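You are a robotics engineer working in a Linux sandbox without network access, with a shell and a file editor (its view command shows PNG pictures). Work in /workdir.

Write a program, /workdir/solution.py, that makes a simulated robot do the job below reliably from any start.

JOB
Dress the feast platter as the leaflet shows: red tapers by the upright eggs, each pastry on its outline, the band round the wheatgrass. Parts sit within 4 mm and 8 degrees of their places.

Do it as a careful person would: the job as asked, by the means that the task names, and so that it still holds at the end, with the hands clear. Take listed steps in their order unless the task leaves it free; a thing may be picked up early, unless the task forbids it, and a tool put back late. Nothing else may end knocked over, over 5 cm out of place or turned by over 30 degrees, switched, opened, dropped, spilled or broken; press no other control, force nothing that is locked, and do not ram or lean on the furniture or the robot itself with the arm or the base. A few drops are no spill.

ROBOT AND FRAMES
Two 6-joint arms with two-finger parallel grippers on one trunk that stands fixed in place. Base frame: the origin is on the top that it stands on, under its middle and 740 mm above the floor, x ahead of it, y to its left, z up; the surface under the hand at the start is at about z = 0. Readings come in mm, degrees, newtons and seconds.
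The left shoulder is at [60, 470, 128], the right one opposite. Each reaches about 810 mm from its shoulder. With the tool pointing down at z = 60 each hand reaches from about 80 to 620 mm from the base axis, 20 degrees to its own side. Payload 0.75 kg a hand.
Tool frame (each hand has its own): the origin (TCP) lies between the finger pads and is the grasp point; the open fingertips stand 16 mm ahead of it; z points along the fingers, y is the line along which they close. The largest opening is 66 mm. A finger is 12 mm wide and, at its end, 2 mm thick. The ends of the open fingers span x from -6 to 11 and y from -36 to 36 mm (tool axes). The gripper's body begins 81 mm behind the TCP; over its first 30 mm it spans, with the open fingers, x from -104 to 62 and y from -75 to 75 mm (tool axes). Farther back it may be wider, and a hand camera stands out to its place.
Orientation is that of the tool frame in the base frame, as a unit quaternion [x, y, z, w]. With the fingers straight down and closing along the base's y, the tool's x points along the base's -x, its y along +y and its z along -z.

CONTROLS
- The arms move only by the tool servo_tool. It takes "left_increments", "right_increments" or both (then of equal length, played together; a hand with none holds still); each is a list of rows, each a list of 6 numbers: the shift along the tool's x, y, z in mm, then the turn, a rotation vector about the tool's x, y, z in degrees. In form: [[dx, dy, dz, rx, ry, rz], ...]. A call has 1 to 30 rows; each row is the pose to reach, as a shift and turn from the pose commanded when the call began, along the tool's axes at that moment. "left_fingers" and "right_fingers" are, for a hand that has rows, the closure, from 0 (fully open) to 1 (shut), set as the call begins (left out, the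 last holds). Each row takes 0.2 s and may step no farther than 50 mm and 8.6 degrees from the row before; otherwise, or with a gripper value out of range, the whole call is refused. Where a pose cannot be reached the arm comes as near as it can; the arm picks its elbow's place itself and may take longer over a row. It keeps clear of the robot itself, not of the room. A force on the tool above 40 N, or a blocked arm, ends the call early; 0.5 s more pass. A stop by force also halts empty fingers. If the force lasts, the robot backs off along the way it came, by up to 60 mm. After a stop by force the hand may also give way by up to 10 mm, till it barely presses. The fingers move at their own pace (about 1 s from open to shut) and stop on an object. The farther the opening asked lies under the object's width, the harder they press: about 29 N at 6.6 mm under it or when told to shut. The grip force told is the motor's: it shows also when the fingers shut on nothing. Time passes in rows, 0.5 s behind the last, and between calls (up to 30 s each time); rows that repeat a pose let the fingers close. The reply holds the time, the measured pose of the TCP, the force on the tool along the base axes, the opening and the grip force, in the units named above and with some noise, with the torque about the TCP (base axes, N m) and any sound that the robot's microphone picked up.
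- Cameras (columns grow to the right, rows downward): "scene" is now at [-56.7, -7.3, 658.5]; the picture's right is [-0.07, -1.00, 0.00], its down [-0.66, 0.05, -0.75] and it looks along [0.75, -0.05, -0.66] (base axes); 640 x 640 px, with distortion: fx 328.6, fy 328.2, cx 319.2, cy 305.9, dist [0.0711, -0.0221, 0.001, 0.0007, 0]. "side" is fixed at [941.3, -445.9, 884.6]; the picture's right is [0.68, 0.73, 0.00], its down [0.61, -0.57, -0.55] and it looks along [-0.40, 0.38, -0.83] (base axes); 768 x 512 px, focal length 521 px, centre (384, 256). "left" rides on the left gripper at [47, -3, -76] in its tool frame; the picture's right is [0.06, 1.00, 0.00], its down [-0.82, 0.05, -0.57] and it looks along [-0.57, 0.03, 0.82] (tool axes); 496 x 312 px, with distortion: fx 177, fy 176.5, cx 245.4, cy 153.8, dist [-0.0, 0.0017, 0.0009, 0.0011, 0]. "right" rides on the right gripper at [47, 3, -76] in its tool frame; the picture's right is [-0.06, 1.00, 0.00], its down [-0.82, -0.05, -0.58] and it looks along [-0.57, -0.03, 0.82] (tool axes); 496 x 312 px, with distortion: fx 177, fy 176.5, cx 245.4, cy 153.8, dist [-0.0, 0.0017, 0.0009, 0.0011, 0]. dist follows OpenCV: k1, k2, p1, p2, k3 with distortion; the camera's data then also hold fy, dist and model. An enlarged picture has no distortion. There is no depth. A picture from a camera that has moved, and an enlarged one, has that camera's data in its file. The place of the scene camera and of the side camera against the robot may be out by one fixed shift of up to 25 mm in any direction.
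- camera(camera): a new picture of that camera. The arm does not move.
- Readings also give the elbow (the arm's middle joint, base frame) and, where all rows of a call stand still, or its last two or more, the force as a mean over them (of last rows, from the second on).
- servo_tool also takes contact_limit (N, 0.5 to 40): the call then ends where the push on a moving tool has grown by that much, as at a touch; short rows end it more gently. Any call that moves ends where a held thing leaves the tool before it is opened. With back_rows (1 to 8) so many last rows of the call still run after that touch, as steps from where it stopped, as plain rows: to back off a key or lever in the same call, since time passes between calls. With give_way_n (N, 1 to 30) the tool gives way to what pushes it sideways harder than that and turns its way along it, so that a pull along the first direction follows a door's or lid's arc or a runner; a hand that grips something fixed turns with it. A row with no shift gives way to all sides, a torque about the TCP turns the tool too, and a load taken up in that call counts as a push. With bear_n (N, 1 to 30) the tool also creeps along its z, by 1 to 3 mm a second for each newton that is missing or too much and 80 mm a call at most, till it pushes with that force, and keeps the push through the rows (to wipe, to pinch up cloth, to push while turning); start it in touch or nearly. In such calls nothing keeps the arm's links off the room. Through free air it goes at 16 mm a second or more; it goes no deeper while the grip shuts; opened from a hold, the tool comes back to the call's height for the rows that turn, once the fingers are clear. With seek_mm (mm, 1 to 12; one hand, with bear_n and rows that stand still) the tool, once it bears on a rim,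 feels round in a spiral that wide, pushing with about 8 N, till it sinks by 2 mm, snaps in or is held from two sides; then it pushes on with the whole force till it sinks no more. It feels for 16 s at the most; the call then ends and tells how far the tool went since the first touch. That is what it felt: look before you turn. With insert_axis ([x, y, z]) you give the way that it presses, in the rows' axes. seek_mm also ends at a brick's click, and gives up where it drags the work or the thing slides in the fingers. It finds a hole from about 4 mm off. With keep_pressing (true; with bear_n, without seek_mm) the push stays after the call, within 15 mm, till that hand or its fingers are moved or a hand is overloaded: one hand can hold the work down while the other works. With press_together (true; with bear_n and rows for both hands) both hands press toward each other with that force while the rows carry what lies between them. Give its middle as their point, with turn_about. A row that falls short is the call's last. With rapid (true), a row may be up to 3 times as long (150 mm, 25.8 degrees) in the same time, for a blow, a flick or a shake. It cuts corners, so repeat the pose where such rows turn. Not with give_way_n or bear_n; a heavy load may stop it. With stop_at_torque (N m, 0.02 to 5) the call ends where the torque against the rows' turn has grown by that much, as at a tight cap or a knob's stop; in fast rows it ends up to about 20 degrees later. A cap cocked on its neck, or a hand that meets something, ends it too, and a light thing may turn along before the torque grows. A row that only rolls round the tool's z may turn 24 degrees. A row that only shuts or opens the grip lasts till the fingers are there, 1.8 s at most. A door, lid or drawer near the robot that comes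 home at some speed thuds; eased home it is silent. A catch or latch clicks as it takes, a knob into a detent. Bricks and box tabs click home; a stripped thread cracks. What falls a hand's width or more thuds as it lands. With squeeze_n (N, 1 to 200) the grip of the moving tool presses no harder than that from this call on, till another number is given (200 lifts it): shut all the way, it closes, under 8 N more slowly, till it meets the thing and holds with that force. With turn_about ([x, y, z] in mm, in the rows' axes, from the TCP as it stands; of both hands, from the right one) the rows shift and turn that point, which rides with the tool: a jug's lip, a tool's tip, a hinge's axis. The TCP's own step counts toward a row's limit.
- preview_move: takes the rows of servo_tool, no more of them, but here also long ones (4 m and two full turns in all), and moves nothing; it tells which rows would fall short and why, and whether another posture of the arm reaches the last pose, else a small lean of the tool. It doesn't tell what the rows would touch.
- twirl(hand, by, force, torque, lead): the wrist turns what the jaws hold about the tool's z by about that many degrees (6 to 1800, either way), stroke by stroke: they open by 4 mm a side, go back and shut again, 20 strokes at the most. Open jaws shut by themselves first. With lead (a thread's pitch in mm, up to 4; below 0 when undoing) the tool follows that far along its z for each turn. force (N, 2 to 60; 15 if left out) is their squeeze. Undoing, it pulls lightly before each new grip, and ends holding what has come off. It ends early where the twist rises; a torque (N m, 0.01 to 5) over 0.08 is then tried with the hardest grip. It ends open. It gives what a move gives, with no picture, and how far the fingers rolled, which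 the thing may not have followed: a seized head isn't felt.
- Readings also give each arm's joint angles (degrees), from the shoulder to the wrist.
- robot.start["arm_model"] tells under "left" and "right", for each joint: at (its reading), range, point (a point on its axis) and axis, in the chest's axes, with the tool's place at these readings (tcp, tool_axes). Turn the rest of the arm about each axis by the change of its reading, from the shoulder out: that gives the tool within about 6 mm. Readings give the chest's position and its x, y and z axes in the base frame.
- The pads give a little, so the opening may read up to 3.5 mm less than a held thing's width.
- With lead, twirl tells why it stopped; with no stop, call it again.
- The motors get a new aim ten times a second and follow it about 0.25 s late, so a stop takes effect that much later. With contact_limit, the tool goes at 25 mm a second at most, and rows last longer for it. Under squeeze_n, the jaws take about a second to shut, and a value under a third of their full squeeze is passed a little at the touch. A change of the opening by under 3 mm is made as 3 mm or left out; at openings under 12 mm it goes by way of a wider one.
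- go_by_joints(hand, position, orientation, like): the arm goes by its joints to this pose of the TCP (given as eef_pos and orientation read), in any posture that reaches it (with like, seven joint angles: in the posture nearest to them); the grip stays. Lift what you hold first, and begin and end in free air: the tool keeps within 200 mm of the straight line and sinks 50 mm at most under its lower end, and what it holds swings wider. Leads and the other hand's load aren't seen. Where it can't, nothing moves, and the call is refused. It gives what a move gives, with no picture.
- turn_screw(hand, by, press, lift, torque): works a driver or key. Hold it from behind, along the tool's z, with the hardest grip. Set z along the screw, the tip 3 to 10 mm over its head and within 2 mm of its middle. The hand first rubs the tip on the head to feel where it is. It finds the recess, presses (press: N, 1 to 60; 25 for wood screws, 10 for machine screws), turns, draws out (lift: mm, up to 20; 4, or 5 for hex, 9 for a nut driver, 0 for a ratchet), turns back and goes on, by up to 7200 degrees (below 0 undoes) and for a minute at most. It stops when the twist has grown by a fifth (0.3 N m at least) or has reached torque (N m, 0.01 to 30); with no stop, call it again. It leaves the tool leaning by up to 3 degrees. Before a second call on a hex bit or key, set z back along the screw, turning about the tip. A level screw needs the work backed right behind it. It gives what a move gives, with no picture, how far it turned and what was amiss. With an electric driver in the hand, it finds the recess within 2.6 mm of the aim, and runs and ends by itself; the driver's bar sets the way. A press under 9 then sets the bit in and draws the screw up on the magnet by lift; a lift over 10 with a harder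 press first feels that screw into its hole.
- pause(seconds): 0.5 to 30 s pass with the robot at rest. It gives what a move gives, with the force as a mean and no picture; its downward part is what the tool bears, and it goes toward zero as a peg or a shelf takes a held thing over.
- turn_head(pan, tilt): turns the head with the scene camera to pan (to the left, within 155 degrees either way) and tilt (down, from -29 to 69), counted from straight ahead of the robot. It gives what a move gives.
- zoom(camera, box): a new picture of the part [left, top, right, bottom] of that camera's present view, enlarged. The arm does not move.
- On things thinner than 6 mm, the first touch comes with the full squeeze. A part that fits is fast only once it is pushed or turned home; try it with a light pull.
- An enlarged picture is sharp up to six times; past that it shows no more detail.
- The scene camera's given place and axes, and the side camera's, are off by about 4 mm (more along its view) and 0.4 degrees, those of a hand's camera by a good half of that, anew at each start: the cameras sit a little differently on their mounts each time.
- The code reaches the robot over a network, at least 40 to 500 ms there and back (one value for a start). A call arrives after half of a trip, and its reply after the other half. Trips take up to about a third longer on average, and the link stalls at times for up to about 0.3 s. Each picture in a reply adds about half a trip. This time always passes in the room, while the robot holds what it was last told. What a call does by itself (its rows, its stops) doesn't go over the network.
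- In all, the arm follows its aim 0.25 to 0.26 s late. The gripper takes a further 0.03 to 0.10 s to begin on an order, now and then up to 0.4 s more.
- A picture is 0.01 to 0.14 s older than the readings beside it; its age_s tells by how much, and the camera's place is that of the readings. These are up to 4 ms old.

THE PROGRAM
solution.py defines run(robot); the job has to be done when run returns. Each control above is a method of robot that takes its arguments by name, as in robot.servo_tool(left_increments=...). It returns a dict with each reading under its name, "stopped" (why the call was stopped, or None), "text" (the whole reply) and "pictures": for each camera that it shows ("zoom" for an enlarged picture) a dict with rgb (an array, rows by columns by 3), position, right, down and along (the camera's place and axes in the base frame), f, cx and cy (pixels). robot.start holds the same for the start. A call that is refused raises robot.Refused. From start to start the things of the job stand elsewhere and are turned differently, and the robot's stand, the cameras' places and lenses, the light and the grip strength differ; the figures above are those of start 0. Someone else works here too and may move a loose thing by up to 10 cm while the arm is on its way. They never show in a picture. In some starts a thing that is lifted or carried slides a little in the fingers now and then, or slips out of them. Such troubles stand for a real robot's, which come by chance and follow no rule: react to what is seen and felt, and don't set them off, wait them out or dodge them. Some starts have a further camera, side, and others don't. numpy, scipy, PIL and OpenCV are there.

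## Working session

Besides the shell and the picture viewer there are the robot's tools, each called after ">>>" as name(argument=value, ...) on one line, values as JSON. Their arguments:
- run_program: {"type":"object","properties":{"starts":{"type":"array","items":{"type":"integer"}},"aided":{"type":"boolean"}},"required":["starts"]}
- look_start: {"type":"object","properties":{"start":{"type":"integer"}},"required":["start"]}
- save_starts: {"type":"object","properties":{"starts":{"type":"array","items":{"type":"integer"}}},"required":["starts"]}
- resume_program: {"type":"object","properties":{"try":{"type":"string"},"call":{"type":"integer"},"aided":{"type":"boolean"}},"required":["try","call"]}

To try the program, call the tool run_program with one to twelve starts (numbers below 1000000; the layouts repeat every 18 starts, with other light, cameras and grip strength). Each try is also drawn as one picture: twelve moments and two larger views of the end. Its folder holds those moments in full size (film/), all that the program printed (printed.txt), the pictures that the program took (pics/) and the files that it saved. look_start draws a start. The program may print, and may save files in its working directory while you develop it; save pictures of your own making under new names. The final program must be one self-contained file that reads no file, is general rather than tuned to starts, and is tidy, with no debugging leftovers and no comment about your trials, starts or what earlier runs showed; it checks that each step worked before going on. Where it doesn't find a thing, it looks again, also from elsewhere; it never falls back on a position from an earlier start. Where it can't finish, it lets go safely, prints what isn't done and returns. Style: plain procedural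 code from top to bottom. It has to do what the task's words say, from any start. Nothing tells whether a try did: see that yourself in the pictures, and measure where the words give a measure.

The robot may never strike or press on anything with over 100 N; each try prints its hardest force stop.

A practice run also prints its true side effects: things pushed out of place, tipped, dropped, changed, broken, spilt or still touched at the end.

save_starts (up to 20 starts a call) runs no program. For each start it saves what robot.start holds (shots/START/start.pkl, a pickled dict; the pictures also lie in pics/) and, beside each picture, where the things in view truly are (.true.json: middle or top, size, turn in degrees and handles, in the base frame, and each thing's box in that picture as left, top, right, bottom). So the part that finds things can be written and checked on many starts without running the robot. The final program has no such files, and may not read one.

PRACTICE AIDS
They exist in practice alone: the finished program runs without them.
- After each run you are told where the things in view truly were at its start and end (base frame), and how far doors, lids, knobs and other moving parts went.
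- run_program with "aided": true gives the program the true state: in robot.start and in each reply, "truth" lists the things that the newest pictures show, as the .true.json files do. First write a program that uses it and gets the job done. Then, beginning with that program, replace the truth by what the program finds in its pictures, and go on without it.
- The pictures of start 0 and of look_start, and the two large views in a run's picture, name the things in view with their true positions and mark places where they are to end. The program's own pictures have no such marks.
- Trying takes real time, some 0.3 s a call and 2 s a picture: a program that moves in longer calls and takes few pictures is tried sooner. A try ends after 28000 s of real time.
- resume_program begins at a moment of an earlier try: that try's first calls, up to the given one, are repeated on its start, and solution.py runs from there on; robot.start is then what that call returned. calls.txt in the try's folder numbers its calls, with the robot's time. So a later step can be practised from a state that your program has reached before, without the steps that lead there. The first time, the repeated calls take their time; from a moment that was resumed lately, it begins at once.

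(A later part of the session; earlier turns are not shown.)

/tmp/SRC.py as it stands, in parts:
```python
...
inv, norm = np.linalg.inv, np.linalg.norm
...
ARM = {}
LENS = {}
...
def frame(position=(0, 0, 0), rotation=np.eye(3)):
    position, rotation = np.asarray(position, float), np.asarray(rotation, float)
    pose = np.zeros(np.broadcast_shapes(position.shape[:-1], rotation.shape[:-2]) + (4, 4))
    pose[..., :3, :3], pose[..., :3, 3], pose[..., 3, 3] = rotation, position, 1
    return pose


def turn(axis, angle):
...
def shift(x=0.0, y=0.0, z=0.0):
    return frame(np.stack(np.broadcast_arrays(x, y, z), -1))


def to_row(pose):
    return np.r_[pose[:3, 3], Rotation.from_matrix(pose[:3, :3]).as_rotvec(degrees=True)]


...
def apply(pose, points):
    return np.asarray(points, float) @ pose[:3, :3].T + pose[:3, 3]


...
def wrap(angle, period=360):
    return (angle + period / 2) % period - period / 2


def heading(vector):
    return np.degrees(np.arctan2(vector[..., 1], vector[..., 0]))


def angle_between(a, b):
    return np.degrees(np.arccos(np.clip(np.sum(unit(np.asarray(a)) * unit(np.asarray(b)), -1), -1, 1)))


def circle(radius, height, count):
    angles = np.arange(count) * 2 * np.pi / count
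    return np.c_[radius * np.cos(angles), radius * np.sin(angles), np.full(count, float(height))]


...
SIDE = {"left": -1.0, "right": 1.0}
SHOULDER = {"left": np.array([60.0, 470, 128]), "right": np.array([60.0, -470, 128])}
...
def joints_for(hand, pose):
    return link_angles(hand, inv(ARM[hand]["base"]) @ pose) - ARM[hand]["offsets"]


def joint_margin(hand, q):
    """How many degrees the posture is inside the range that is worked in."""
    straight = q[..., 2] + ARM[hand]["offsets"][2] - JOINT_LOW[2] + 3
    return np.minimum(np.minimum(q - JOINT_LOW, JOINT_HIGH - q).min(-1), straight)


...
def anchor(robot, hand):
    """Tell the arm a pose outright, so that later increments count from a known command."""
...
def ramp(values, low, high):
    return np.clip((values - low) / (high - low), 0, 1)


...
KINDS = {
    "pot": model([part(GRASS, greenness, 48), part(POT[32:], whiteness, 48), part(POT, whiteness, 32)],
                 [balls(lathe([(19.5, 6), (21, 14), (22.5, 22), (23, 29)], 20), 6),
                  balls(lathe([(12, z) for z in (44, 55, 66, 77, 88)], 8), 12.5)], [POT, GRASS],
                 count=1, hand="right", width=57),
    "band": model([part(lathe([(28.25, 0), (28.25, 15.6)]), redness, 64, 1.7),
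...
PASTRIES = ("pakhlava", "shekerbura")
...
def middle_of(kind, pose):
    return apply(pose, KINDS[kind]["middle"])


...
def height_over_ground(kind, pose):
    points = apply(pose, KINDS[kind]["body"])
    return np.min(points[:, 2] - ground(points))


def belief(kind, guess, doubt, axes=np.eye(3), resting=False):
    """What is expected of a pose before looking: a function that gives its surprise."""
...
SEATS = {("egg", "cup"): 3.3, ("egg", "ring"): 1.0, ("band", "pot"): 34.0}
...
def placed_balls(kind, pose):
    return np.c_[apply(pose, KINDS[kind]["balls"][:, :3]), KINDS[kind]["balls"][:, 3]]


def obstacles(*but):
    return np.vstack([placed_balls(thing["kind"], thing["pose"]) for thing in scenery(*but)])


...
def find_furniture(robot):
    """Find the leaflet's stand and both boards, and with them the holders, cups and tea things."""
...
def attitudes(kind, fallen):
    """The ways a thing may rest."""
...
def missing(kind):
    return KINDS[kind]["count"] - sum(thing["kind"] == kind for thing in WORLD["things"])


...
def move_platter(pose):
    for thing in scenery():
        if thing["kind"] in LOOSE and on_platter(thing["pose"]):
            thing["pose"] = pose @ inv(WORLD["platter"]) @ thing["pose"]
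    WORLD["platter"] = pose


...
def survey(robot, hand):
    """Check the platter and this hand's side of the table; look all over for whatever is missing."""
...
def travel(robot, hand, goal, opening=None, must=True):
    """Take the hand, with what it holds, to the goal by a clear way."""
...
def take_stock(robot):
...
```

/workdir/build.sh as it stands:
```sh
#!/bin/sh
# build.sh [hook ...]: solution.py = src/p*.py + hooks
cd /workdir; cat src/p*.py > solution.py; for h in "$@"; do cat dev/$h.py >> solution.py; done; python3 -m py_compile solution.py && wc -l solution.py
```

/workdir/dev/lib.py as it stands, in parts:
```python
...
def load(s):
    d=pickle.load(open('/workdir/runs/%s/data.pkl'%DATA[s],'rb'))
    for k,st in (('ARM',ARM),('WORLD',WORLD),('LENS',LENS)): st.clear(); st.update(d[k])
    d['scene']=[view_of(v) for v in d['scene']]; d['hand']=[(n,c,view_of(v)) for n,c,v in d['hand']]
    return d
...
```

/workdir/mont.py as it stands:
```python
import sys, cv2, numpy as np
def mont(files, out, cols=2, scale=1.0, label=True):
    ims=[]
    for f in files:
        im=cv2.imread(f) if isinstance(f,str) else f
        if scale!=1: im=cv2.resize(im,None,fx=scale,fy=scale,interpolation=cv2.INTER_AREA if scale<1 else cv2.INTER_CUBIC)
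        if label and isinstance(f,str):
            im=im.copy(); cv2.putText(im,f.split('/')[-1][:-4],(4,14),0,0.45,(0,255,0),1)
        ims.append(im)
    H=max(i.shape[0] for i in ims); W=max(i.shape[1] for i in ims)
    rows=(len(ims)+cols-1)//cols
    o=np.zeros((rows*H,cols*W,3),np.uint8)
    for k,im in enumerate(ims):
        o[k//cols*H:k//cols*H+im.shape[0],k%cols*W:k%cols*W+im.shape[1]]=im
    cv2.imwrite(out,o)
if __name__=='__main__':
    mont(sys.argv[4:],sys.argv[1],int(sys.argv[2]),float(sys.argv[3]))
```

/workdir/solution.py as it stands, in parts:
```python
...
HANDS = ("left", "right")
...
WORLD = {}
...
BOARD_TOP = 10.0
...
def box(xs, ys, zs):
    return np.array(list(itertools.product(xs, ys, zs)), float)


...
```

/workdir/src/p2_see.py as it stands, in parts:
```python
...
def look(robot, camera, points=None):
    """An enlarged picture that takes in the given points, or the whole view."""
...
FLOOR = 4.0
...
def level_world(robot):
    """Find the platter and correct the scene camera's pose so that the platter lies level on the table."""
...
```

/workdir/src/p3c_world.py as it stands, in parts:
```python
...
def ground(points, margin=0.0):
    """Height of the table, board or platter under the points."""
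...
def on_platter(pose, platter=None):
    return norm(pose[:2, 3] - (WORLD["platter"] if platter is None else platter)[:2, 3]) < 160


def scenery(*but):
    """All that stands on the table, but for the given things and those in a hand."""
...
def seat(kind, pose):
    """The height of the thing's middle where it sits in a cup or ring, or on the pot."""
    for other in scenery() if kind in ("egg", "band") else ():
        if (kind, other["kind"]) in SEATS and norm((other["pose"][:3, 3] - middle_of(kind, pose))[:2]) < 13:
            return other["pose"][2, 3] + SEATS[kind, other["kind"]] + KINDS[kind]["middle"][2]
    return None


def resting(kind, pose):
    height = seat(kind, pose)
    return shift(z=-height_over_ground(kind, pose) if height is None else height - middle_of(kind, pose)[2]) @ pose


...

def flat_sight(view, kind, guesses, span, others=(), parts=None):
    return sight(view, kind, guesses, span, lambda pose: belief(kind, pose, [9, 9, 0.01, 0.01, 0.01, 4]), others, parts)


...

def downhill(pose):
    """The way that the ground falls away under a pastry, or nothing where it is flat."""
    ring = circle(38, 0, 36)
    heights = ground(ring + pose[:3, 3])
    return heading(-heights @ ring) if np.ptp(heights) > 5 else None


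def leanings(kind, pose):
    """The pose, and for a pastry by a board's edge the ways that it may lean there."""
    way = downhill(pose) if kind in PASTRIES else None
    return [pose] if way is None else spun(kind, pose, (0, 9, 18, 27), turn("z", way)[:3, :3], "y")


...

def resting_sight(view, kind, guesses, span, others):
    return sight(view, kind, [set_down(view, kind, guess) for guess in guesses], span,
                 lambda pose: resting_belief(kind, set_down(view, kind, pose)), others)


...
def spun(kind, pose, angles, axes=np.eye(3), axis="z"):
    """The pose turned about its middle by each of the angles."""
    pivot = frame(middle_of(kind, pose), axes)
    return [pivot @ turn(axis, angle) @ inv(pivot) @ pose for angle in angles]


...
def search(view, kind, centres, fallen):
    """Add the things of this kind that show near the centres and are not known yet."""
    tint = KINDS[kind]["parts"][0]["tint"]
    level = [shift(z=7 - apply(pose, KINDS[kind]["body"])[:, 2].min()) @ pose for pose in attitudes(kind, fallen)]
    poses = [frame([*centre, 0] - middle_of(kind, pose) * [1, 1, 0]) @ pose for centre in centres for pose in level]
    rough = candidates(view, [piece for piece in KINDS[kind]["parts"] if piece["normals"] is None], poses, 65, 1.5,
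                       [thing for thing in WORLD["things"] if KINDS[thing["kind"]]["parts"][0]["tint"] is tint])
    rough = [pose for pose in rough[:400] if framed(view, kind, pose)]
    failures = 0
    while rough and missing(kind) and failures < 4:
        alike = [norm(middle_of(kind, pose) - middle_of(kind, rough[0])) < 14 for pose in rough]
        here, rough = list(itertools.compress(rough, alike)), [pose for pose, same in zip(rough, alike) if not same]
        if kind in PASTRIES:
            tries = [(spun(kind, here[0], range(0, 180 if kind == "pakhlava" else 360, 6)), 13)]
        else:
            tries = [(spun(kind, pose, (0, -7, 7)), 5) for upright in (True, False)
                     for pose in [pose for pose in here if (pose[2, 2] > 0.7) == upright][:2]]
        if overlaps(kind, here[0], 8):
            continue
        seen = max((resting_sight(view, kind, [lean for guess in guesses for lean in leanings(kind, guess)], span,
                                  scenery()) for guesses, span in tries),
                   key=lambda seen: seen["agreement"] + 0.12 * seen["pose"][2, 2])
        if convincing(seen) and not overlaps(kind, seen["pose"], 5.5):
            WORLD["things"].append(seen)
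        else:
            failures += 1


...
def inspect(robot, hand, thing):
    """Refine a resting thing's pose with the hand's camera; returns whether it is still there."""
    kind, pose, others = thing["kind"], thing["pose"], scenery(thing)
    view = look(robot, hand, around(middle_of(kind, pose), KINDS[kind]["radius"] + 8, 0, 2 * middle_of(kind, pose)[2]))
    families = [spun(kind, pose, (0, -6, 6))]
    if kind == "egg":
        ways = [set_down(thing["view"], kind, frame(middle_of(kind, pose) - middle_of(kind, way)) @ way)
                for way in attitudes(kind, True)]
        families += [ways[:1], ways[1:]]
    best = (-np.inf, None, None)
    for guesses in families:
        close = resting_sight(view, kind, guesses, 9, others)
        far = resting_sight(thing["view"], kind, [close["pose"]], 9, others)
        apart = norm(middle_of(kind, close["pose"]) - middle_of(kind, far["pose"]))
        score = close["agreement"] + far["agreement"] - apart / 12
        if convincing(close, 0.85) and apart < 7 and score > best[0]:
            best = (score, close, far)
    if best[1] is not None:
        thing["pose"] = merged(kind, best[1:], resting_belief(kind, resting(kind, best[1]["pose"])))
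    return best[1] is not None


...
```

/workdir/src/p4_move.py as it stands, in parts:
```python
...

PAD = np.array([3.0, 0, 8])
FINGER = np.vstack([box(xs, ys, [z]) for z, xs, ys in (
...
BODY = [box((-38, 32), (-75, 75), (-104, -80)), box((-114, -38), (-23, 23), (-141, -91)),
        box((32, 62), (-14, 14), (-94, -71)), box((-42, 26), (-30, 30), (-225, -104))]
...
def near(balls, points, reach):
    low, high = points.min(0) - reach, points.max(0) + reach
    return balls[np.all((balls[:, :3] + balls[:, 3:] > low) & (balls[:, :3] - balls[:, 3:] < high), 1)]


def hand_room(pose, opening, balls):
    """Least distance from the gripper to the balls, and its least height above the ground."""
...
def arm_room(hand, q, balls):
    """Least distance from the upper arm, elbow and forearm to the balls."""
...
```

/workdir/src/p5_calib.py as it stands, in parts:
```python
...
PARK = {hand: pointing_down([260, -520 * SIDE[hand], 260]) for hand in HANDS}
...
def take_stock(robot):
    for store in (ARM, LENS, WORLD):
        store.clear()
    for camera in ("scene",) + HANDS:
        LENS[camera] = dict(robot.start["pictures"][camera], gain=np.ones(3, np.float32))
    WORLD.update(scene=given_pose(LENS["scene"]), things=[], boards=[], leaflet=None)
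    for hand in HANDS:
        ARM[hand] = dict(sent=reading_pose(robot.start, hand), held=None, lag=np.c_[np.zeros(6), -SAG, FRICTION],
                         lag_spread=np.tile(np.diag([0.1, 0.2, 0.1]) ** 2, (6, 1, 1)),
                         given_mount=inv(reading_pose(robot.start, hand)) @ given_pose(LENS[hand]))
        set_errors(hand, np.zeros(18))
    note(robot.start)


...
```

```bash
cd /workdir; python3 - <<'EOF'
import re
p='src/p3c_world.py'; s=open(p).read()
old=s[s.index('def resting(kind, pose):'):s.index('def flat_sight')]
new='''def downhill(kind, pose):
    """The way that the ground falls away under a pastry, or nothing where it is flat."""
    ring = circle(38, 0, 36)
    heights = ground(ring + pose[:3, 3])
    return heading(-heights @ ring) if kind in PASTRIES and np.ptp(heights) > 5 else None


def resting(kind, pose):
    if downhill(kind, pose) is not None:
        return pose
    height = seat(kind, pose)
    return shift(z=-height_over_ground(kind, pose) if height is None else height - middle_of(kind, pose)[2]) @ pose


def slid(view, kind, pose, rise):
    """The pose that lies so much higher and looks the same from this camera."""
    ray = middle_of(kind, pose) - view["pose"][:3, 3]
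    return frame(ray * rise / min(ray[2], -1)) @ pose


def set_down(view, kind, pose):
    for _ in range(2):
        pose = slid(view, kind, pose, resting(kind, pose)[2, 3] - pose[2, 3])
    return resting(kind, pose)


'''
s=s.replace(old,new)
old=s[s.index('def downhill(pose):'):s.index('def resting_sight')]
new='''def leanings(view, kind, pose):
    """The pose, or for a pastry by a board's edge the ways that it may lie on, against or beside the board."""
    way, found = downhill(kind, pose), []
    level = frame(pose[:3, 3]) @ turn("z", heading(pose[:3, 0]))
    for tilt, lowest in () if way is None else ((0, BOARD_TOP), (0, 0), (9, 0), (18, 0), (27, 0)):
        lean = spun(kind, level, [tilt], turn("z", way)[:3, :3], "y")[0]
        lean = slid(view, kind, lean, lowest - apply(lean, KINDS[kind]["body"])[:, 2].min())
        if (ground(lean[:3, 3], 3 if lowest else -5) > FLOOR) == (lowest > 0):
            found.append(lean)
    return found or [pose]


def resting_belief(kind, pose):
    """What is expected of a thing that rests somewhere about this pose."""
    if downhill(kind, pose) is not None:
        return belief(kind, pose, [8, 8, 1.5, 4, 4, 15])
    if seat(kind, pose) is not None:
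        return belief(kind, pose, [8, 8, 0.6, 4, 4, 15])
    tilt = 1.0 if "taper" not in kind and pose[2, 2] > 0.999 and not on_platter(pose) else 4.0
    return belief(kind, pose, [8, 8, 8, tilt, tilt, 15], resting=True)


'''
s=s.replace(old,new)
s=s.replace('''        seen = max((resting_sight(view, kind, [lean for guess in guesses for lean in leanings(kind, guess)], span,
                                  scenery()) for guesses, span in tries),''','''        seen = max((resting_sight(view, kind, [lean for guess in guesses for lean in leanings(view, kind, guess)],
                                  span, scenery()) for guesses, span in tries),''')
s=s.replace('''    families = [spun(kind, pose, (0, -6, 6))]
''','''    families = [spun(kind, lean, (0, -6, 6)) for lean in leanings(thing["view"], kind, pose)]
''')
open(p,'w').write(s)
p='src/p5_calib.py'; s=open(p).read()
s=s.replace("things=[], boards=[], leaflet=None)","platter=shift(510, 0, FLOOR), things=[], boards=[], fixed=[])")
open(p,'w').write(s)
EOF
cp /tmp/b.py dev/t_inspect.py; time python3 dev/t_inspect.py
```

```text
0 [-0.11  0.03  0.  ] {} [ red taper [ 3.  -0.7 -1.7] 0 0 ]
1 [-0.1   0.04 -0.01] {} 
3 [-0.05 -0.04 -0.01] {} [fail shekerbura ]
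5 [-0.09  0.03 -0.  ] {} [fail pot ][ egg [-3.4  1.   1.2] 3 101 ]
6 [-0.07  0.05 -0.  ] {} [fail shekerbura ][fail shekerbura ]
7 [-0.07  0.   -0.  ] {} [fail shekerbura ]
8 [-0.05  0.02  0.  ] {} [fail pot ][fail shekerbura ]
9 [-0.04  0.01  0.  ] {'pakhlava': 1} [fail shekerbura ]
11 [-0.08 -0.04  0.  ] {} [fail shekerbura ]
13 [0.02 0.04 0.  ] {} [fail shekerbura ]
15 [ 0.01  0.1  -0.01] {} 
17 [-0.    0.01 -0.  ] {} 
pot [ 0.32  0.03 -4.92  0.69] [1.05 0.36 0.16 0.39]
band [ 0.41  0.13 -0.64  1.04] [0.91 0.3  0.22 0.36]
red taper [ 0.59  0.16 -1.7   0.42] [1.39 0.56 0.05 0.42]
yellow taper [ 0.56  0.13 -1.76  0.25] [0.93 0.51 0.05 0.09]
egg [ 0.07  0.2  -0.44  0.7 ] [1.13 0.5  0.61 0.92]
pakhlava [-0.12 -0.12 -4.09  0.65] [0.72 0.55 0.3  0.45]
shekerbura change [ 0.04  0.11  0.05 -0.01  0.21  0.  ] [0.99 1.11 0.62 0.36 0.83 0.6 ]
pakhlava change [ 0.32 -0.27 -0.07  0.22 -0.01  0.08] [0.67 0.4  0.31 0.91 0.52 0.76]
real	1m5.479s
user	1m5.974s
sys	0m0.290s
```

```bash
cd /workdir; cat > dev/hook_survey.py <<'EOF'

import pickle,time
def run(robot):
    np.set_printoptions(precision=1,suppress=True,linewidth=190)
    take_stock(robot)
    for h in HANDS: travel(robot,h,PARK[h]); anchor(robot,h)
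    t=time.process_time(); level_world(robot); find_furniture(robot); t1=time.process_time()
    survey(robot,'right'); t2=time.process_time()
    m={k:missing(k) for k in LOOSE if missing(k)}
    survey(robot,'left'); t3=time.process_time()
    print(m,{k:missing(k) for k in LOOSE if missing(k)},'%.0f %.0f %.0f'%(t1-t,t2-t1,t3-t2))
    pickle.dump(dict(WORLD,things=[dict(kind=t['kind'],pose=t['pose'],agreement=t['agreement']) for t in WORLD['things']],truth=robot.start['truth']),open('world.pkl','wb'))
    v=look(robot,'scene',box([335,735],[-500,450],[0,70]))
EOF
./build.sh hook_survey
```

```text
1358 solution.py
```

>>> run_program(starts=[2,4,10,12,14,16], aided=true)

```text
start 2: the program ran to its end; ended at 26 s after 19 calls; force stops 0; side effects: none; picture: runs/010_start2/film.png
truly, at the start (base frame, mm): copper feast platter middle [520.0, -40.0, 13.0], turned 90.0 degrees; wheatgrass pot middle [693.0, -345.0, 49.0], turned -51.0 degrees; red band middle [522.0, -264.0, 19.0], turned -67.0 degrees; red taper middle [385.0, -435.0, 55.0], turned 90.0 degrees; red taper middle [385.0, -285.0, 55.0], turned 90.0 degrees; red taper middle [438.0, -360.0, 55.0], turned 90.0 degrees; yellow taper middle [385.0, -360.0, 55.0], turned 90.0 degrees; yellow taper middle [438.0, -435.0, 55.0], turned 90.0 degrees; yellow taper middle [438.0, -285.0, 55.0], turned 90.0 degrees; feast egg middle [600.0, -438.0, 39.0], turned 90.0 degrees; feast egg middle [600.0, -360.0, 39.0], turned 90.0 degrees; feast egg middle [709.0, -260.0, 19.0], turned 87.0 degrees; saffron pakhlava middle [400.0, 205.0, 24.0], turned 180.0 degrees; saffron pakhlava middle [400.0, 280.0, 24.0], turned 180.0 degrees; saffron pakhlava middle [400.0, 355.0, 24.0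], turned 180.0 degrees; saffron pakhlava middle [523.0, 175.0, 24.0], turned -90.0 degrees
truly, at the end (base frame, mm): copper feast platter middle [520.0, -40.0, 13.0], turned 90.0 degrees; wheatgrass pot middle [693.0, -345.0, 49.0], turned -51.0 degrees; red band middle [522.0, -264.0, 19.0], turned -67.0 degrees; red taper middle [385.0, -435.0, 55.0], turned 90.0 degrees; red taper middle [385.0, -285.0, 55.0], turned 90.0 degrees; red taper middle [438.0, -360.0, 55.0], turned 90.0 degrees; yellow taper middle [385.0, -360.0, 55.0], turned 90.0 degrees; yellow taper middle [438.0, -435.0, 55.0], turned 90.0 degrees; yellow taper middle [438.0, -285.0, 55.0], turned 90.0 degrees; feast egg middle [600.0, -438.0, 39.0], turned 90.0 degrees; feast egg middle [600.0, -360.0, 39.0], turned 90.0 degrees; feast egg middle [709.0, -260.0, 19.0], turned 87.0 degrees; saffron pakhlava middle [400.0, 205.0, 24.0], turned 180.0 degrees; saffron pakhlava middle [400.0, 280.0, 24.0], turned 180.0 degrees; saffron pakhlava middle [400.0, 355.0, 24.0], turned 180.0 degrees; saffron pakhlava middle [523.0, 175.0, 24.0], turned -90.0 degrees
{} {} 1 6 0

start 4: the program ran to its end; ended at 25 s after 19 calls; force stops 0; side effects: none; picture: runs/010_start4/film.png
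truly, at the start (base frame, mm): copper feast platter middle [520.0, -40.0, 13.0], turned 90.0 degrees; wheatgrass pot middle [523.0, -438.0, 59.0], turned -168.0 degrees; red band middle [523.0, -267.0, 19.0], turned -53.0 degrees; red taper middle [385.0, -435.0, 55.0], turned 90.0 degrees; red taper middle [385.0, -285.0, 55.0], turned 90.0 degrees; red taper middle [438.0, -360.0, 55.0], turned 90.0 degrees; yellow taper middle [385.0, -360.0, 55.0], turned 90.0 degrees; yellow taper middle [438.0, -435.0, 55.0], turned 90.0 degrees; yellow taper middle [438.0, -285.0, 55.0], turned 90.0 degrees; feast egg middle [683.0, -382.0, 27.0], turned -21.0 degrees; feast egg middle [556.0, -354.0, 37.0], turned -93.0 degrees; feast egg middle [674.0, -296.0, 27.0], turned 137.0 degrees; saffron pakhlava middle [386.0, 262.0, 24.0], turned 29.0 degrees; saffron pakhlava middle [694.0, 187.0, 14.0], turned -155.0 degrees; saffron pakhlava middle [400.0, 355.0, 24.0], turned 180.0 degrees; saffron pakhlava middle [497.0, 205.0, 24.0], turned 180.0 degrees
truly, at the end (base frame, mm): copper feast platter middle [520.0, -40.0, 13.0], turned 90.0 degrees; wheatgrass pot middle [523.0, -438.0, 59.0], turned -168.0 degrees; red band middle [523.0, -267.0, 19.0], turned -53.0 degrees; red taper middle [385.0, -435.0, 55.0], turned 90.0 degrees; red taper middle [385.0, -285.0, 55.0], turned 90.0 degrees; red taper middle [438.0, -360.0, 55.0], turned 90.0 degrees; yellow taper middle [385.0, -360.0, 55.0], turned 90.0 degrees; yellow taper middle [438.0, -435.0, 55.0], turned 90.0 degrees; yellow taper middle [438.0, -285.0, 55.0], turned 90.0 degrees; feast egg middle [683.0, -382.0, 27.0], turned -21.0 degrees; feast egg middle [556.0, -354.0, 37.0], turned -93.0 degrees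; feast egg middle [674.0, -296.0, 27.0], turned 137.0 degrees; saffron pakhlava middle [386.0, 262.0, 24.0], turned 29.0 degrees; saffron pakhlava middle [694.0, 187.0, 14.0], turned -155.0 degrees; saffron pakhlava middle [400.0, 355.0, 24.0], turned 180.0 degrees; saffron pakhlava middle [497.0, 205.0, 24.0], turned 180.0 degrees
{} {} 1 6 0

start 10: the program ran to its end; ended at 26 s after 21 calls; force stops 0; side effects: none; picture: runs/010_start10/film.png
truly, at the start (base frame, mm): copper feast platter middle [499.0, -35.0, 13.0], turned 90.0 degrees; wheatgrass pot middle [498.0, -441.0, 59.0], turned 138.0 degrees; red band middle [515.0, -305.0, 19.0], turned 90.0 degrees; red taper middle [385.0, -435.0, 55.0], turned 90.0 degrees; red taper middle [385.0, -285.0, 55.0], turned 90.0 degrees; red taper middle [438.0, -360.0, 55.0], turned 90.0 degrees; yellow taper middle [385.0, -360.0, 55.0], turned 90.0 degrees; yellow taper middle [438.0, -435.0, 55.0], turned 90.0 degrees; yellow taper middle [438.0, -285.0, 55.0], turned 90.0 degrees; feast egg middle [688.0, -388.0, 27.0], turned 177.0 degrees; feast egg middle [600.0, -360.0, 39.0], turned 90.0 degrees; feast egg middle [600.0, -282.0, 39.0], turned 90.0 degrees; saffron pakhlava middle [417.0, 202.0, 24.0], turned 33.0 degrees; saffron pakhlava middle [428.0, 273.0, 24.0], turned -177.0 degrees; saffron pakhlava middle [424.0, 348.0, 24.0], turned -177.0 degrees; saffron pakhlava middle [528.0, 203.0, 24.0], turned -177.0 degrees
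truly, at the end (base frame, mm): copper feast platter middle [499.0, -35.0, 13.0], turned 90.0 degrees; wheatgrass pot middle [498.0, -441.0, 59.0], turned 138.0 degrees; red band middle [515.0, -305.0, 19.0], turned 90.0 degrees; red taper middle [385.0, -435.0, 55.0], turned 90.0 degrees; red taper middle [385.0, -285.0, 55.0], turned 90.0 degrees; red taper middle [438.0, -360.0, 55.0], turned 90.0 degrees; yellow taper middle [385.0, -360.0, 55.0], turned 90.0 degrees; yellow taper middle [438.0, -435.0, 55.0], turned 90.0 degrees; yellow taper middle [438.0, -285.0, 55.0], turned 90.0 degrees; feast egg middle [688.0, -388.0, 27.0], turned 177.0 degrees; feast egg middle [600.0, -360.0, 39.0], turned 90.0 degrees; feast egg middle [600.0, -282.0, 39.0], turned 90.0 degrees; saffron pakhlava middle [417.0, 202.0, 24.0], turned 33.0 degrees; saffron pakhlava middle [428.0, 273.0, 24.0], turned -177.0 degrees; saffron pakhlava middle [424.0, 348.0, 24.0], turned -177.0 degrees; saffron pakhlava middle [528.0, 203.0, 24.0], turned -177.0 degrees
{} {} 1 8 0

start 12: the program ran to its end; ended at 23 s after 19 calls; force stops 0; side effects: none; picture: runs/010_start12/film.png
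truly, at the start (base frame, mm): copper feast platter middle [539.0, -42.0, 13.0], turned 89.0 degrees; wheatgrass pot middle [501.0, -433.0, 59.0], turned -149.0 degrees; red band middle [523.0, -271.0, 19.0], turned 23.0 degrees; red taper middle [385.0, -435.0, 55.0], turned 90.0 degrees; red taper middle [385.0, -285.0, 55.0], turned 90.0 degrees; red taper middle [438.0, -360.0, 55.0], turned 90.0 degrees; yellow taper middle [385.0, -360.0, 55.0], turned 90.0 degrees; yellow taper middle [438.0, -435.0, 55.0], turned 90.0 degrees; yellow taper middle [438.0, -285.0, 55.0], turned 90.0 degrees; feast egg middle [600.0, -438.0, 39.0], turned 90.0 degrees; feast egg middle [706.0, -403.0, 19.0], turned -88.0 degrees; feast egg middle [676.0, -328.0, 27.0], turned -145.0 degrees; saffron pakhlava middle [407.0, 189.0, 24.0], turned -94.0 degrees; saffron pakhlava middle [387.0, 287.0, 24.0], turned 178.0 degrees; saffron pakhlava middle [389.0, 362.0, 24.0], turned 178.0 degrees; saffron pakhlava middle [481.0, 209.0, 24.0], turned 178.0 degrees
truly, at the end (base frame, mm): copper feast platter middle [539.0, -42.0, 13.0], turned 89.0 degrees; wheatgrass pot middle [501.0, -433.0, 59.0], turned -149.0 degrees; red band middle [523.0, -271.0, 19.0], turned 23.0 degrees; red taper middle [385.0, -435.0, 55.0], turned 90.0 degrees; red taper middle [385.0, -285.0, 55.0], turned 90.0 degrees; red taper middle [438.0, -360.0, 55.0], turned 90.0 degrees; yellow taper middle [385.0, -360.0, 55.0], turned 90.0 degrees; yellow taper middle [438.0, -435.0, 55.0], turned 90.0 degrees; yellow taper middle [438.0, -285.0, 55.0], turned 90.0 degrees; feast egg middle [600.0, -438.0, 39.0], turned 90.0 degrees; feast egg middle [706.0, -403.0, 19.0], turned -88.0 degrees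; feast egg middle [676.0, -328.0, 27.0], turned -145.0 degrees; saffron pakhlava middle [407.0, 189.0, 24.0], turned -94.0 degrees; saffron pakhlava middle [387.0, 287.0, 24.0], turned 178.0 degrees; saffron pakhlava middle [389.0, 362.0, 24.0], turned 178.0 degrees; saffron pakhlava middle [481.0, 209.0, 24.0], turned 178.0 degrees
{} {} 1 7 0

start 14: the program ran to its end; ended at 22 s after 19 calls; force stops 0; side effects: none; picture: runs/010_start14/film.png
truly, at the start (base frame, mm): copper feast platter middle [520.0, -40.0, 13.0], turned 90.0 degrees; wheatgrass pot middle [678.0, -274.0, 49.0], turned -79.0 degrees; red band middle [515.0, -264.0, 19.0], turned -161.0 degrees; red taper middle [385.0, -435.0, 55.0], turned 90.0 degrees; red taper middle [385.0, -285.0, 55.0], turned 90.0 degrees; red taper middle [438.0, -360.0, 55.0], turned 90.0 degrees; yellow taper middle [385.0, -360.0, 55.0], turned 90.0 degrees; yellow taper middle [438.0, -435.0, 55.0], turned 90.0 degrees; yellow taper middle [438.0, -285.0, 55.0], turned 90.0 degrees; feast egg middle [600.0, -438.0, 39.0], turned 90.0 degrees; feast egg middle [600.0, -360.0, 39.0], turned 90.0 degrees; feast egg middle [600.0, -282.0, 39.0], turned 90.0 degrees; saffron pakhlava middle [400.0, 205.0, 24.0], turned 180.0 degrees; saffron pakhlava middle [400.0, 280.0, 24.0], turned 180.0 degrees; saffron pakhlava middle [400.0, 355.0, 24.0], turned 180.0 degrees; saffron pakhlava middle [497.0, 205.0, 24.0], turned 180.0 degrees
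truly, at the end (base frame, mm): copper feast platter middle [520.0, -40.0, 13.0], turned 90.0 degrees; wheatgrass pot middle [678.0, -274.0, 49.0], turned -79.0 degrees; red band middle [515.0, -264.0, 19.0], turned -161.0 degrees; red taper middle [385.0, -435.0, 55.0], turned 90.0 degrees; red taper middle [385.0, -285.0, 55.0], turned 90.0 degrees; red taper middle [438.0, -360.0, 55.0], turned 90.0 degrees; yellow taper middle [385.0, -360.0, 55.0], turned 90.0 degrees; yellow taper middle [438.0, -435.0, 55.0], turned 90.0 degrees; yellow taper middle [438.0, -285.0, 55.0], turned 90.0 degrees; feast egg middle [600.0, -438.0, 39.0], turned 90.0 degrees; feast egg middle [600.0, -360.0, 39.0], turned 90.0 degrees; feast egg middle [600.0, -282.0, 39.0], turned 90.0 degrees; saffron pakhlava middle [400.0, 205.0, 24.0], turned 180.0 degrees; saffron pakhlava middle [400.0, 280.0, 24.0], turned 180.0 degrees; saffron pakhlava middle [400.0, 355.0, 24.0], turned 180.0 degrees; saffron pakhlava middle [497.0, 205.0, 24.0], turned 180.0 degrees
{} {} 1 5 0

start 16: the program ran to its end; ended at 18 s after 19 calls; force stops 0; side effects: none; picture: runs/010_start16/film.png
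truly, at the start (base frame, mm): copper feast platter middle [520.0, -40.0, 13.0], turned 90.0 degrees; wheatgrass pot middle [546.0, -441.0, 59.0], turned -76.0 degrees; red band middle [492.0, -338.0, 19.0], turned -171.0 degrees; red taper middle [385.0, -435.0, 55.0], turned 90.0 degrees; red taper middle [385.0, -285.0, 55.0], turned 90.0 degrees; red taper middle [438.0, -360.0, 55.0], turned 90.0 degrees; yellow taper middle [385.0, -360.0, 55.0], turned 90.0 degrees; yellow taper middle [438.0, -435.0, 55.0], turned 90.0 degrees; yellow taper middle [438.0, -285.0, 55.0], turned 90.0 degrees; feast egg middle [686.0, -393.0, 27.0], turned 169.0 degrees; feast egg middle [600.0, -360.0, 39.0], turned 90.0 degrees; feast egg middle [683.0, -311.0, 27.0], turned 101.0 degrees; saffron pakhlava middle [400.0, 205.0, 24.0], turned 180.0 degrees; saffron pakhlava middle [400.0, 280.0, 24.0], turned 180.0 degrees; saffron pakhlava middle [400.0, 355.0, 24.0], turned 180.0 degrees; saffron pakhlava middle [694.0, 282.0, 14.0], turned -92.0 degrees
truly, at the end (base frame, mm): copper feast platter middle [520.0, -40.0, 13.0], turned 90.0 degrees; wheatgrass pot middle [546.0, -441.0, 59.0], turned -76.0 degrees; red band middle [492.0, -338.0, 19.0], turned -171.0 degrees; red taper middle [385.0, -435.0, 55.0], turned 90.0 degrees; red taper middle [385.0, -285.0, 55.0], turned 90.0 degrees; red taper middle [438.0, -360.0, 55.0], turned 90.0 degrees; yellow taper middle [385.0, -360.0, 55.0], turned 90.0 degrees; yellow taper middle [438.0, -435.0, 55.0], turned 90.0 degrees; yellow taper middle [438.0, -285.0, 55.0], turned 90.0 degrees; feast egg middle [686.0, -393.0, 27.0], turned 169.0 degrees; feast egg middle [600.0, -360.0, 39.0], turned 90.0 degrees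; feast egg middle [683.0, -311.0, 27.0], turned 101.0 degrees; saffron pakhlava middle [400.0, 205.0, 24.0], turned 180.0 degrees; saffron pakhlava middle [400.0, 280.0, 24.0], turned 180.0 degrees; saffron pakhlava middle [400.0, 355.0, 24.0], turned 180.0 degrees; saffron pakhlava middle [694.0, 282.0, 14.0], turned -92.0 degrees
{} {} 1 6 0
```

```bash
cd /workdir
cat > /tmp/c.py <<'EOF'
exec(open('/workdir/dev/lib.py').read())
W=pickle.load(open('dev/worlds.pkl','rb'))
for s in (2,4,10,12,14,16): W[s]=pickle.load(open('runs/010_start%d/world.pkl'%s,'rb'))
pickle.dump(W,open('dev/worlds18.pkl','wb'))
for s in sorted(W):
    w=W[s]; P=w['platter']; print(s,'P',P[:2,3].round(),'%.0f'%heading(P[:3,0]),'dL %.0f dR %.0f'%tuple(norm((P[:3,3]-SHOULDER[h])[:2]) for h in HANDS),end=' | ')
    for t in w['things']:
        k=t['kind']; h=KINDS[k]['hand']; v=middle_of(k,t['pose'])-SHOULDER[h]; d=norm(v[:2]); tilt=angle_between(t['pose'][:3,2],[0,0,1])
        if d>590 or tilt>5:
            a=heading(t['pose'][:3,2 if tilt>50 else 0])-heading(v)
            print('%s d%.0f a%.0f t%.0f;'%(k[:4],d,wrap(a),tilt),end=' ')
    print()
EOF
python3 /tmp/c.py
```

```text
0 P [516. -53.] -0 dL 694 dR 618 | egg d643 a-14 t102; egg d633 a-6 t1; egg d601 a8 t0; shek d688 a42 t0; shek d617 a-63 t1; 
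1 P [530. -43.] -0 dL 696 dR 635 | egg d655 a-19 t1; egg d656 a-11 t1; shek d599 a116 t2; shek d609 a28 t1; shek d653 a108 t1; 
2 P [525. -52.] 0 dL 699 dR 626 | pot d650 a-9 t0; egg d683 a-12 t103; pakh d634 a138 t2; shek d634 a37 t1; 
3 P [536. -45.] -0 dL 701 dR 638 | egg d604 a-25 t2; egg d642 a-3 t1; shek d688 a-31 t0; shek d599 a114 t1; 
4 P [509. -36.] -0 dL 676 dR 625 | egg d628 a-17 t0; egg d617 a-11 t0; pakh d683 a-132 t0; shek d638 a13 t0; shek d593 a180 t0; 
5 P [507. -24.] -0 dL 666 dR 631 | egg d626 a-18 t1; egg d664 a-4 t104; pakh d607 a149 t19; shek d654 a-11 t0; shek d600 a114 t2; 
6 P [526. -29.] 0 dL 683 dR 642 | egg d658 a-14 t0; egg d645 a-6 t1; shek d676 a13 t1; shek d599 a8 t1; shek d626 a83 t11; 
7 P [465.  10.] 3 dL 613 dR 628 | egg d628 a-25 t104; shek d592 a57 t16; shek d566 a83 t11; 
8 P [506. -38.] 0 dL 676 dR 621 | egg d633 a-23 t1; egg d597 a-13 t1; shek d630 a26 t0; shek d619 a108 t1; 
9 P [504. -29.] -0 dL 668 dR 626 | egg d623 a-9 t0; egg d664 a-17 t102; shek d620 a158 t11; 
10 P [506. -38.] -0 dL 676 dR 621 | egg d641 a-15 t0; shek d701 a4 t8; 
11 P [540.  15.] -59 dL 661 dR 682 | pot d633 a-12 t0; egg d707 a-26 t103; egg d653 a-5 t103; pakh d657 a31 t1; shek d607 a-124 t12; 
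12 P [540. -38.] -1 dL 699 dR 646 | egg d635 a-13 t0; egg d650 a-9 t103; shek d645 a135 t0; shek d634 a14 t25; 
13 P [545. -38.] -1 dL 702 dR 650 | egg d641 a-13 t1; egg d621 a-3 t0; egg d638 a-19 t1; shek d645 a-73 t0; shek d655 a-160 t0; 
14 P [529. -30.] 0 dL 686 dR 644 | pot d661 a-28 t0; pakh d689 a24 t0; shek d649 a176 t0; 
15 P [500. -44.] 1 dL 676 dR 612 | egg d625 a-18 t0; egg d629 a-8 t1; pakh d691 a103 t0; shek d625 a8 t1; shek d615 a-170 t2; 
16 P [518. -44.] 0 dL 689 dR 625 | egg d642 a-13 t0; egg d631 a1 t0; pakh d658 a-76 t0; pakh d665 a-174 t9; 
17 P [539. -44.] 3 dL 702 dR 641 | egg d644 a-10 t1; egg d653 a-5 t1; egg d653 a-14 t0; shek d624 a-64 t1; shek d661 a-109 t0; 
```

```bash
cd /workdir; sed -i 's/^PAD = np.array(\[3.0, 0, 8\])/PAD = np.array([3.0, 0, 12])/' src/p4_move.py
cat > src/p6_plan.py <<'EOF'


# ---------------------------------------------------------------- choosing grips

def grip(point, yaw=0.0, pitch=0.0, roll=0.0):
    """A tool pose in a thing's own frame, with the pads about the point."""
    return frame(point) @ turn("z", yaw) @ turn("x", roll) @ turn("y", 180 + pitch) @ frame(-PAD)


def low_grip(x, tips, yaw, pitch, roll=0.0):
    """A grip on a flat thing that keeps the fingertips so high above its base."""
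    dip = np.abs([np.cos(np.radians(pitch)), *np.sin(np.radians([pitch, roll]))]) @ [4, 6, 22]
    return grip((x, 0, tips + dip), yaw, pitch, roll)


def pastry_grips(x, yaws, skews):
    """Square grips are best; a skewed or rolled one reaches a pastry that lies awkwardly."""
    return [(low_grip(x, tips, yaw + skew, pitch, roll), (skew / 22) ** 2 + (roll / 9) ** 2 + (tips > 5))
            for tips, yaw, skew, pitch, roll in itertools.product((4.2, 8.5), yaws, skews, range(-56, 57, 8), (0, -10, 10))]


def handling(grips, symmetry, squeeze, rise, drop):
    """Grips with their costs, the turns that leave the thing looking the same, and how it is held and let go."""
    return dict(grips=np.array([pose for pose, _ in grips]), costs=np.array([cost for _, cost in grips], float),
                spins=turn("z", np.arange(0, 360, symmetry)), squeeze=squeeze, rise=rise, drop=drop)


TAPER_HANDLING = handling([(grip((0, 0, z), 0, pitch), z / 60 - 0.7) for z in (42, 56, 70)
                           for pitch in range(-100, 101, 10)], 15, 9, 58, 3.0)
HANDLING = {
    "pot": handling([(grip((0, 0, 24), 0, pitch), 0) for pitch in range(-100, 101, 5)], 15, 9, 88, 1.0),
    "band": handling([(low_grip(0, 3.8, 0, pitch), 0) for pitch in range(-50, 51, 5)], 15, 3, 78, 1.5),
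    "red taper": TAPER_HANDLING,
    "yellow taper": TAPER_HANDLING,
    "egg": handling([(grip((0, 0, 25.5), 0, pitch, roll), abs(roll) / 40) for roll in (0, -25, 25, -50, 50)
                     for pitch in range(-160, 161, 20 if roll else 5)], 15, 7, 45, 3.0),
    "pakhlava": handling(pastry_grips(0, (-31, 31), (0, -14, 14, -28, 28)), 180, 3, 35, 1.0),
    "shekerbura": handling(pastry_grips(2.8, (-90, 90), (0, -15, 15, -30, 30, -45, 45)), 360, 3, 35, 1.0),
}
EXTRA_MOVE = 3.0


def awkwardness(hand, kind, tools, floor):
    """A cost for each tool pose, from its lean and from how near the joints come to their limits."""
    lean = angle_between(tools[..., :3, 2], [0, 0, -1])
    half = KINDS[kind]["width"] / 2
    corners = np.vstack([box((-2, 9), (-half, half), [16]), *BODY[:3]])
    possible = lean < 63
    possible[possible] = (tools[possible][:, 2, :3] @ corners.T).min(1) + tools[possible][:, 2, 3] > floor - 1
    margin = np.minimum(*[joint_margin(hand, joints_for(hand, shift(z=z) @ tools[possible]))
                          for z in (0, HANDLING[kind]["rise"])])
    cost = np.full(lean.shape, np.inf)
    cost[possible] = np.where(margin > 0, (lean[possible] / 35) ** 2 + 1.5 * ramp(margin, 10, 0) ** 2, np.inf)
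    return cost


def crowding(hand, kind, pose, tool_pose, balls):
    """A cost for how tight it is round the fingers on their way down, and the opening that suits best."""
    close = np.vstack([near(balls, apply(tool_pose, [PAD, [0, 0, -140]]), 135), placed_balls(kind, pose)])
    swept = np.vstack([close - [0, 0, z, 0] for z in (0, 9, 20, 35)])
    best = (np.inf, 66.0)
    for opening in np.unique(np.minimum(KINDS[kind]["width"] + np.array([8, 13, 19, 30]), 66)):
        room, height = hand_room(tool_pose, opening, swept)
        if room > 0.5 and height > 0.5:
            best = min(best, (5 * ramp(room, 6, 0.5) ** 2 + 4 * ramp(height, 4, 0.5) ** 2, opening))
    return best if arm_room(hand, joints_for(hand, tool_pose), balls) > 3 else (np.inf, 66.0)


def ease(hand, kind, pose, balls):
    """The cost of the best way to hold a thing that is at this pose."""
    way = HANDLING[kind]
    tools = pose @ way["spins"] @ way["grips"][:, None]
    cost = awkwardness(hand, kind, tools, ground(pose[:3, 3], -20)) + way["costs"][:, None]
    best = np.inf
    for k in np.argsort(cost, axis=None)[:60]:
        if cost.flat[k] + 0.3 < best:
            best = min(best, cost.flat[k] + crowding(hand, kind, pose, tools.reshape(-1, 4, 4)[k], balls)[0])
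    return best


def free_spots(hand, kind, balls):
    """Resting poses on clear flat ground in easy reach, where a thing can be put down and taken anew."""
    x, y = np.meshgrid(np.arange(390.0, 660, 15), SHOULDER[hand][1] + SIDE[hand] * np.arange(-100.0, 300, 15))
    spots = np.c_[x.ravel(), y.ravel(), np.zeros(x.size)]
    under = ground(spots[:, None] + circle(KINDS[kind]["radius"] + 8, 0, 16))
    spots = spots[(np.ptp(under, axis=1) == 0) & (under[:, 0] != FLOOR)]
    room = np.array([np.min(norm(balls[:, :2] - spot[:2], axis=1) - balls[:, 3]) for spot in spots]) - KINDS[kind]["radius"]
    poses = []
    for distance in (400, 520):
        merit = np.minimum(room, 45) - 0.2 * np.abs(norm((spots - SHOULDER[hand])[:, :2], axis=1) - distance)
        if room[np.argmax(merit)] > 0:
            poses += [resting(kind, frame(spots[np.argmax(merit)] - middle_of(kind, way) * [1, 1, 0]) @ way)
                      for way in attitudes(kind, kind != "band")]
    return poses


def plan_move(hand, thing, goals):
    """The first move of the easiest way to one of the goals, by way of up to two free spots.

    Gives the tool's pose and opening for taking the thing, unless it is held, and for putting it down.
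    """
    kind, held, balls = thing["kind"], ARM[hand]["held"] is thing, obstacles(thing)
    grips, extra = HANDLING[kind]["grips"], HANDLING[kind]["costs"]
    if held:
        grips, extra = np.concatenate([grips, [inv(thing["in_hand"])]]), np.r_[extra, 0]
    poses = [thing["pose"], *goals, *free_spots(hand, kind, balls)]
    holds = HANDLING[kind]["spins"] @ grips[:, None]
    cost = np.array([awkwardness(hand, kind, pose @ holds, ground(pose[:3, 3], -20)) for pose in poses])
    cost[0] += np.abs(joints_for(hand, poses[0] @ holds) - ARM[hand]["q"]).max(-1) / 100
    openings = {}
    if held:
        cost[0] = np.inf
        cost[0, -1, 0], openings[0, len(grips) - 1, 0] = 0, None
    arrived = np.where([0 < k <= len(goals) for k in range(len(poses))], 0, np.inf)
    least = cost.min(2)
    for _ in range(1500):
        to_go = [arrived]
        for _ in range(2):
            onward = np.min(least + to_go[-1][:, None], 0) + extra
            to_go.append(np.r_[np.inf, np.minimum(arrived, np.min(least + onward, 1) + EXTRA_MOVE)[1:]])
        chain, state = [], 0
        while arrived[state] > 0:
            total = least[state] + extra + least + to_go.pop()[:, None]
            after, g = np.unravel_index(np.argmin(total), total.shape)
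            if total[after, g] == np.inf:
                return None
            chain += [(s, g, np.argmin(cost[s, g])) for s in (state, after)]
            state = after
        unchecked = [step for step in chain if step not in openings]
        if not unchecked:
            take, put = (poses[s] @ holds[g, m] for s, g, m in chain[:2])
            return dict(take=take, put=put, goal=poses[chain[1][0]], final=len(chain) == 2,
                        opening=openings[chain[0]], release=openings[chain[1]],
                        cost=[(round(cost[c], 1), extra[c[1]]) for c in chain])
        for s, g, m in unchecked:
            penalty, openings[s, g, m] = crowding(hand, kind, poses[s], poses[s] @ holds[g, m], balls)
            cost[s, g, m] += penalty
            least[s, g] = cost[s, g].min()
    return None


# ---------------------------------------------------------------- the leaflet's design

STEPS = (("pot",), ("band",), ("red taper", "yellow taper"), ("egg",), ("pakhlava",), ("shekerbura",))
SLOTS = {kind: [turn("z", angle) @ shift(radius, 0, height) for angle in angles] for kind, radius, height, angles in (
    ("pot", 0, 0, [0]), ("band", 0, SEATS["band", "pot"], [0]), ("red taper", 65, 0, range(60, 360, 120)),
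    ("yellow taper", 65, 0, range(0, 360, 120)), ("egg", 122, SEATS["egg", "ring"], range(60, 360, 120)),
    ("pakhlava", 122, 0, range(30, 360, 60)), ("shekerbura", 122, 0, range(0, 360, 120)))}


def twin(kind, goal, pose):
    """Of the poses that look the same as the goal, the one nearest to the pose."""
    between = (inv(goal) @ pose)[:2, :2]
    yaw = np.degrees(np.arctan2(between[1, 0] - between[0, 1], between[0, 0] + between[1, 1]))
    return goal @ turn("z", yaw - (wrap(yaw, 360 / len(HANDLING[kind]["spins"])) if kind in PASTRIES else 0))


def misplacement(kind, pose, goal):
    """How many mm and degrees a thing is from the goal."""
    goal = twin(kind, goal, pose)
    return norm(middle_of(kind, pose) - middle_of(kind, goal)), norm(to_row(inv(goal) @ pose)[3:])


def fills(thing, slot):
    distance, angle = misplacement(thing["kind"], thing["pose"], WORLD["platter"] @ slot)
    return distance < 3 and angle < 6


def in_place(thing):
    return any(fills(thing, slot) for slot in SLOTS[thing["kind"]])


def open_slots(kinds):
    return [(kind, slot) for kind in kinds for slot in SLOTS[kind]
            if not any(thing["kind"] == kind and fills(thing, slot) for thing in WORLD["things"])]
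EOF
cat > dev/t_plan.py <<'EOF'
exec(open('/workdir/dev/lib.py').read())
W=pickle.load(open('dev/worlds18.pkl','rb'))
def setup(s):
    d=pickle.load(open('/workdir/runs/009_start3/data.pkl','rb')) if not ARM else None
    if d: ARM.update(d['ARM']); LENS.update(d['LENS'])
    import copy; WORLD.clear(); WORLD.update(copy.deepcopy(W[s]))
    for h in HANDS: ARM[h]['held']=None; ARM[h]['offsets']=np.zeros(6); ARM[h]['base']=np.eye(4); ARM[h]['q']=joints_for(h,PARK[h])
def lean(T): return angle_between(T[:3,2],[0,0,-1])
if __name__=='__main__':
  for s in map(int,sys.argv[1:]):
    setup(s); print('start',s)
    for kinds in STEPS:
        h=KINDS[kinds[0]]['hand']
        for n in range(20):
            sl=open_slots(kinds)
            if not sl: break
            balls=obstacles(); t0=time.time()
            es=[ease(h,k,WORLD['platter']@x,balls) for k,x in sl]
            if min(es)>4:
                k,x=sl[0]; a=heading(SHOULDER[h]-WORLD['platter'][:3,3])-heading((WORLD['platter']@x)[:3,3]-WORLD['platter'][:3,3])
                move_platter(WORLD['platter']@turn('z',a)); print('  turn',np.round(es,1)); continue
            kind=sl[np.argmin(es)][0]; goals=[WORLD['platter']@x for (k,x),e in zip(sl,es) if k==kind and e<=4]
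            T=[t for t in WORLD['things'] if t['kind']==kind and not in_place(t)]
            if not T: break
            t=min(T,key=lambda t:ease(h,kind,t['pose'],obstacles(t))); t1=time.time()
            p=plan_move(h,t,goals); t2=time.time()
            if p is None: print('  NO PLAN',kind,t['pose'][:3,3]); t['pose']=goals[0]; continue
            if len(p['cost'])>2 or sum(c[0] for c in p['cost'])+p['cost'][0][1]>5 or t2-t0>2: print('  ',kind,'d%.0f'%norm((t['pose'][:3,3]-SHOULDER[h])[:2]),'lean %.0f %.0f'%(lean(p['take']),lean(p['put'])),p['opening'],p['release'],np.array(p['cost']).T.round(1).tolist(),'%.1fs %.1fs'%(t1-t0,t2-t1))
            t['pose']=p['goal']
EOF
time python3 dev/t_plan.py 0 10
```

```text
start 0
  turn [inf]
   egg d618 lean 22 19 66 61 [[1.2, 0.3, 1.7, 2.5], [0.0, 0.0, 0.0, 0.0]] 0.0s 0.1s
   egg d421 lean 46 55 55 61 [[2.6, 2.5], [0.0, 0.0]] 0.0s 0.1s
  turn [inf inf inf inf]
  turn [inf inf inf]
  turn [inf inf]
  turn [inf]
   shekerbura d615 lean 16 16 55 55 [[1.0, 0.2, 1.3, 2.0], [0.0, 0.0, 0.0, 0.0]] 0.0s 0.1s
  turn [inf]
   shekerbura d686 lean 40 40 66 66 [[2.2, 1.3, 0.8, 1.8], [0.5, 0.5, 0.0, 0.0]] 0.1s 0.8s
start 10
  turn [inf]
  turn [inf inf inf]
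  turn [inf]
  turn [inf]
  NO PLAN shekerbura [704.68 206.79   3.47]
real	0m12.146s
user	0m11.960s
sys	0m0.091s
```

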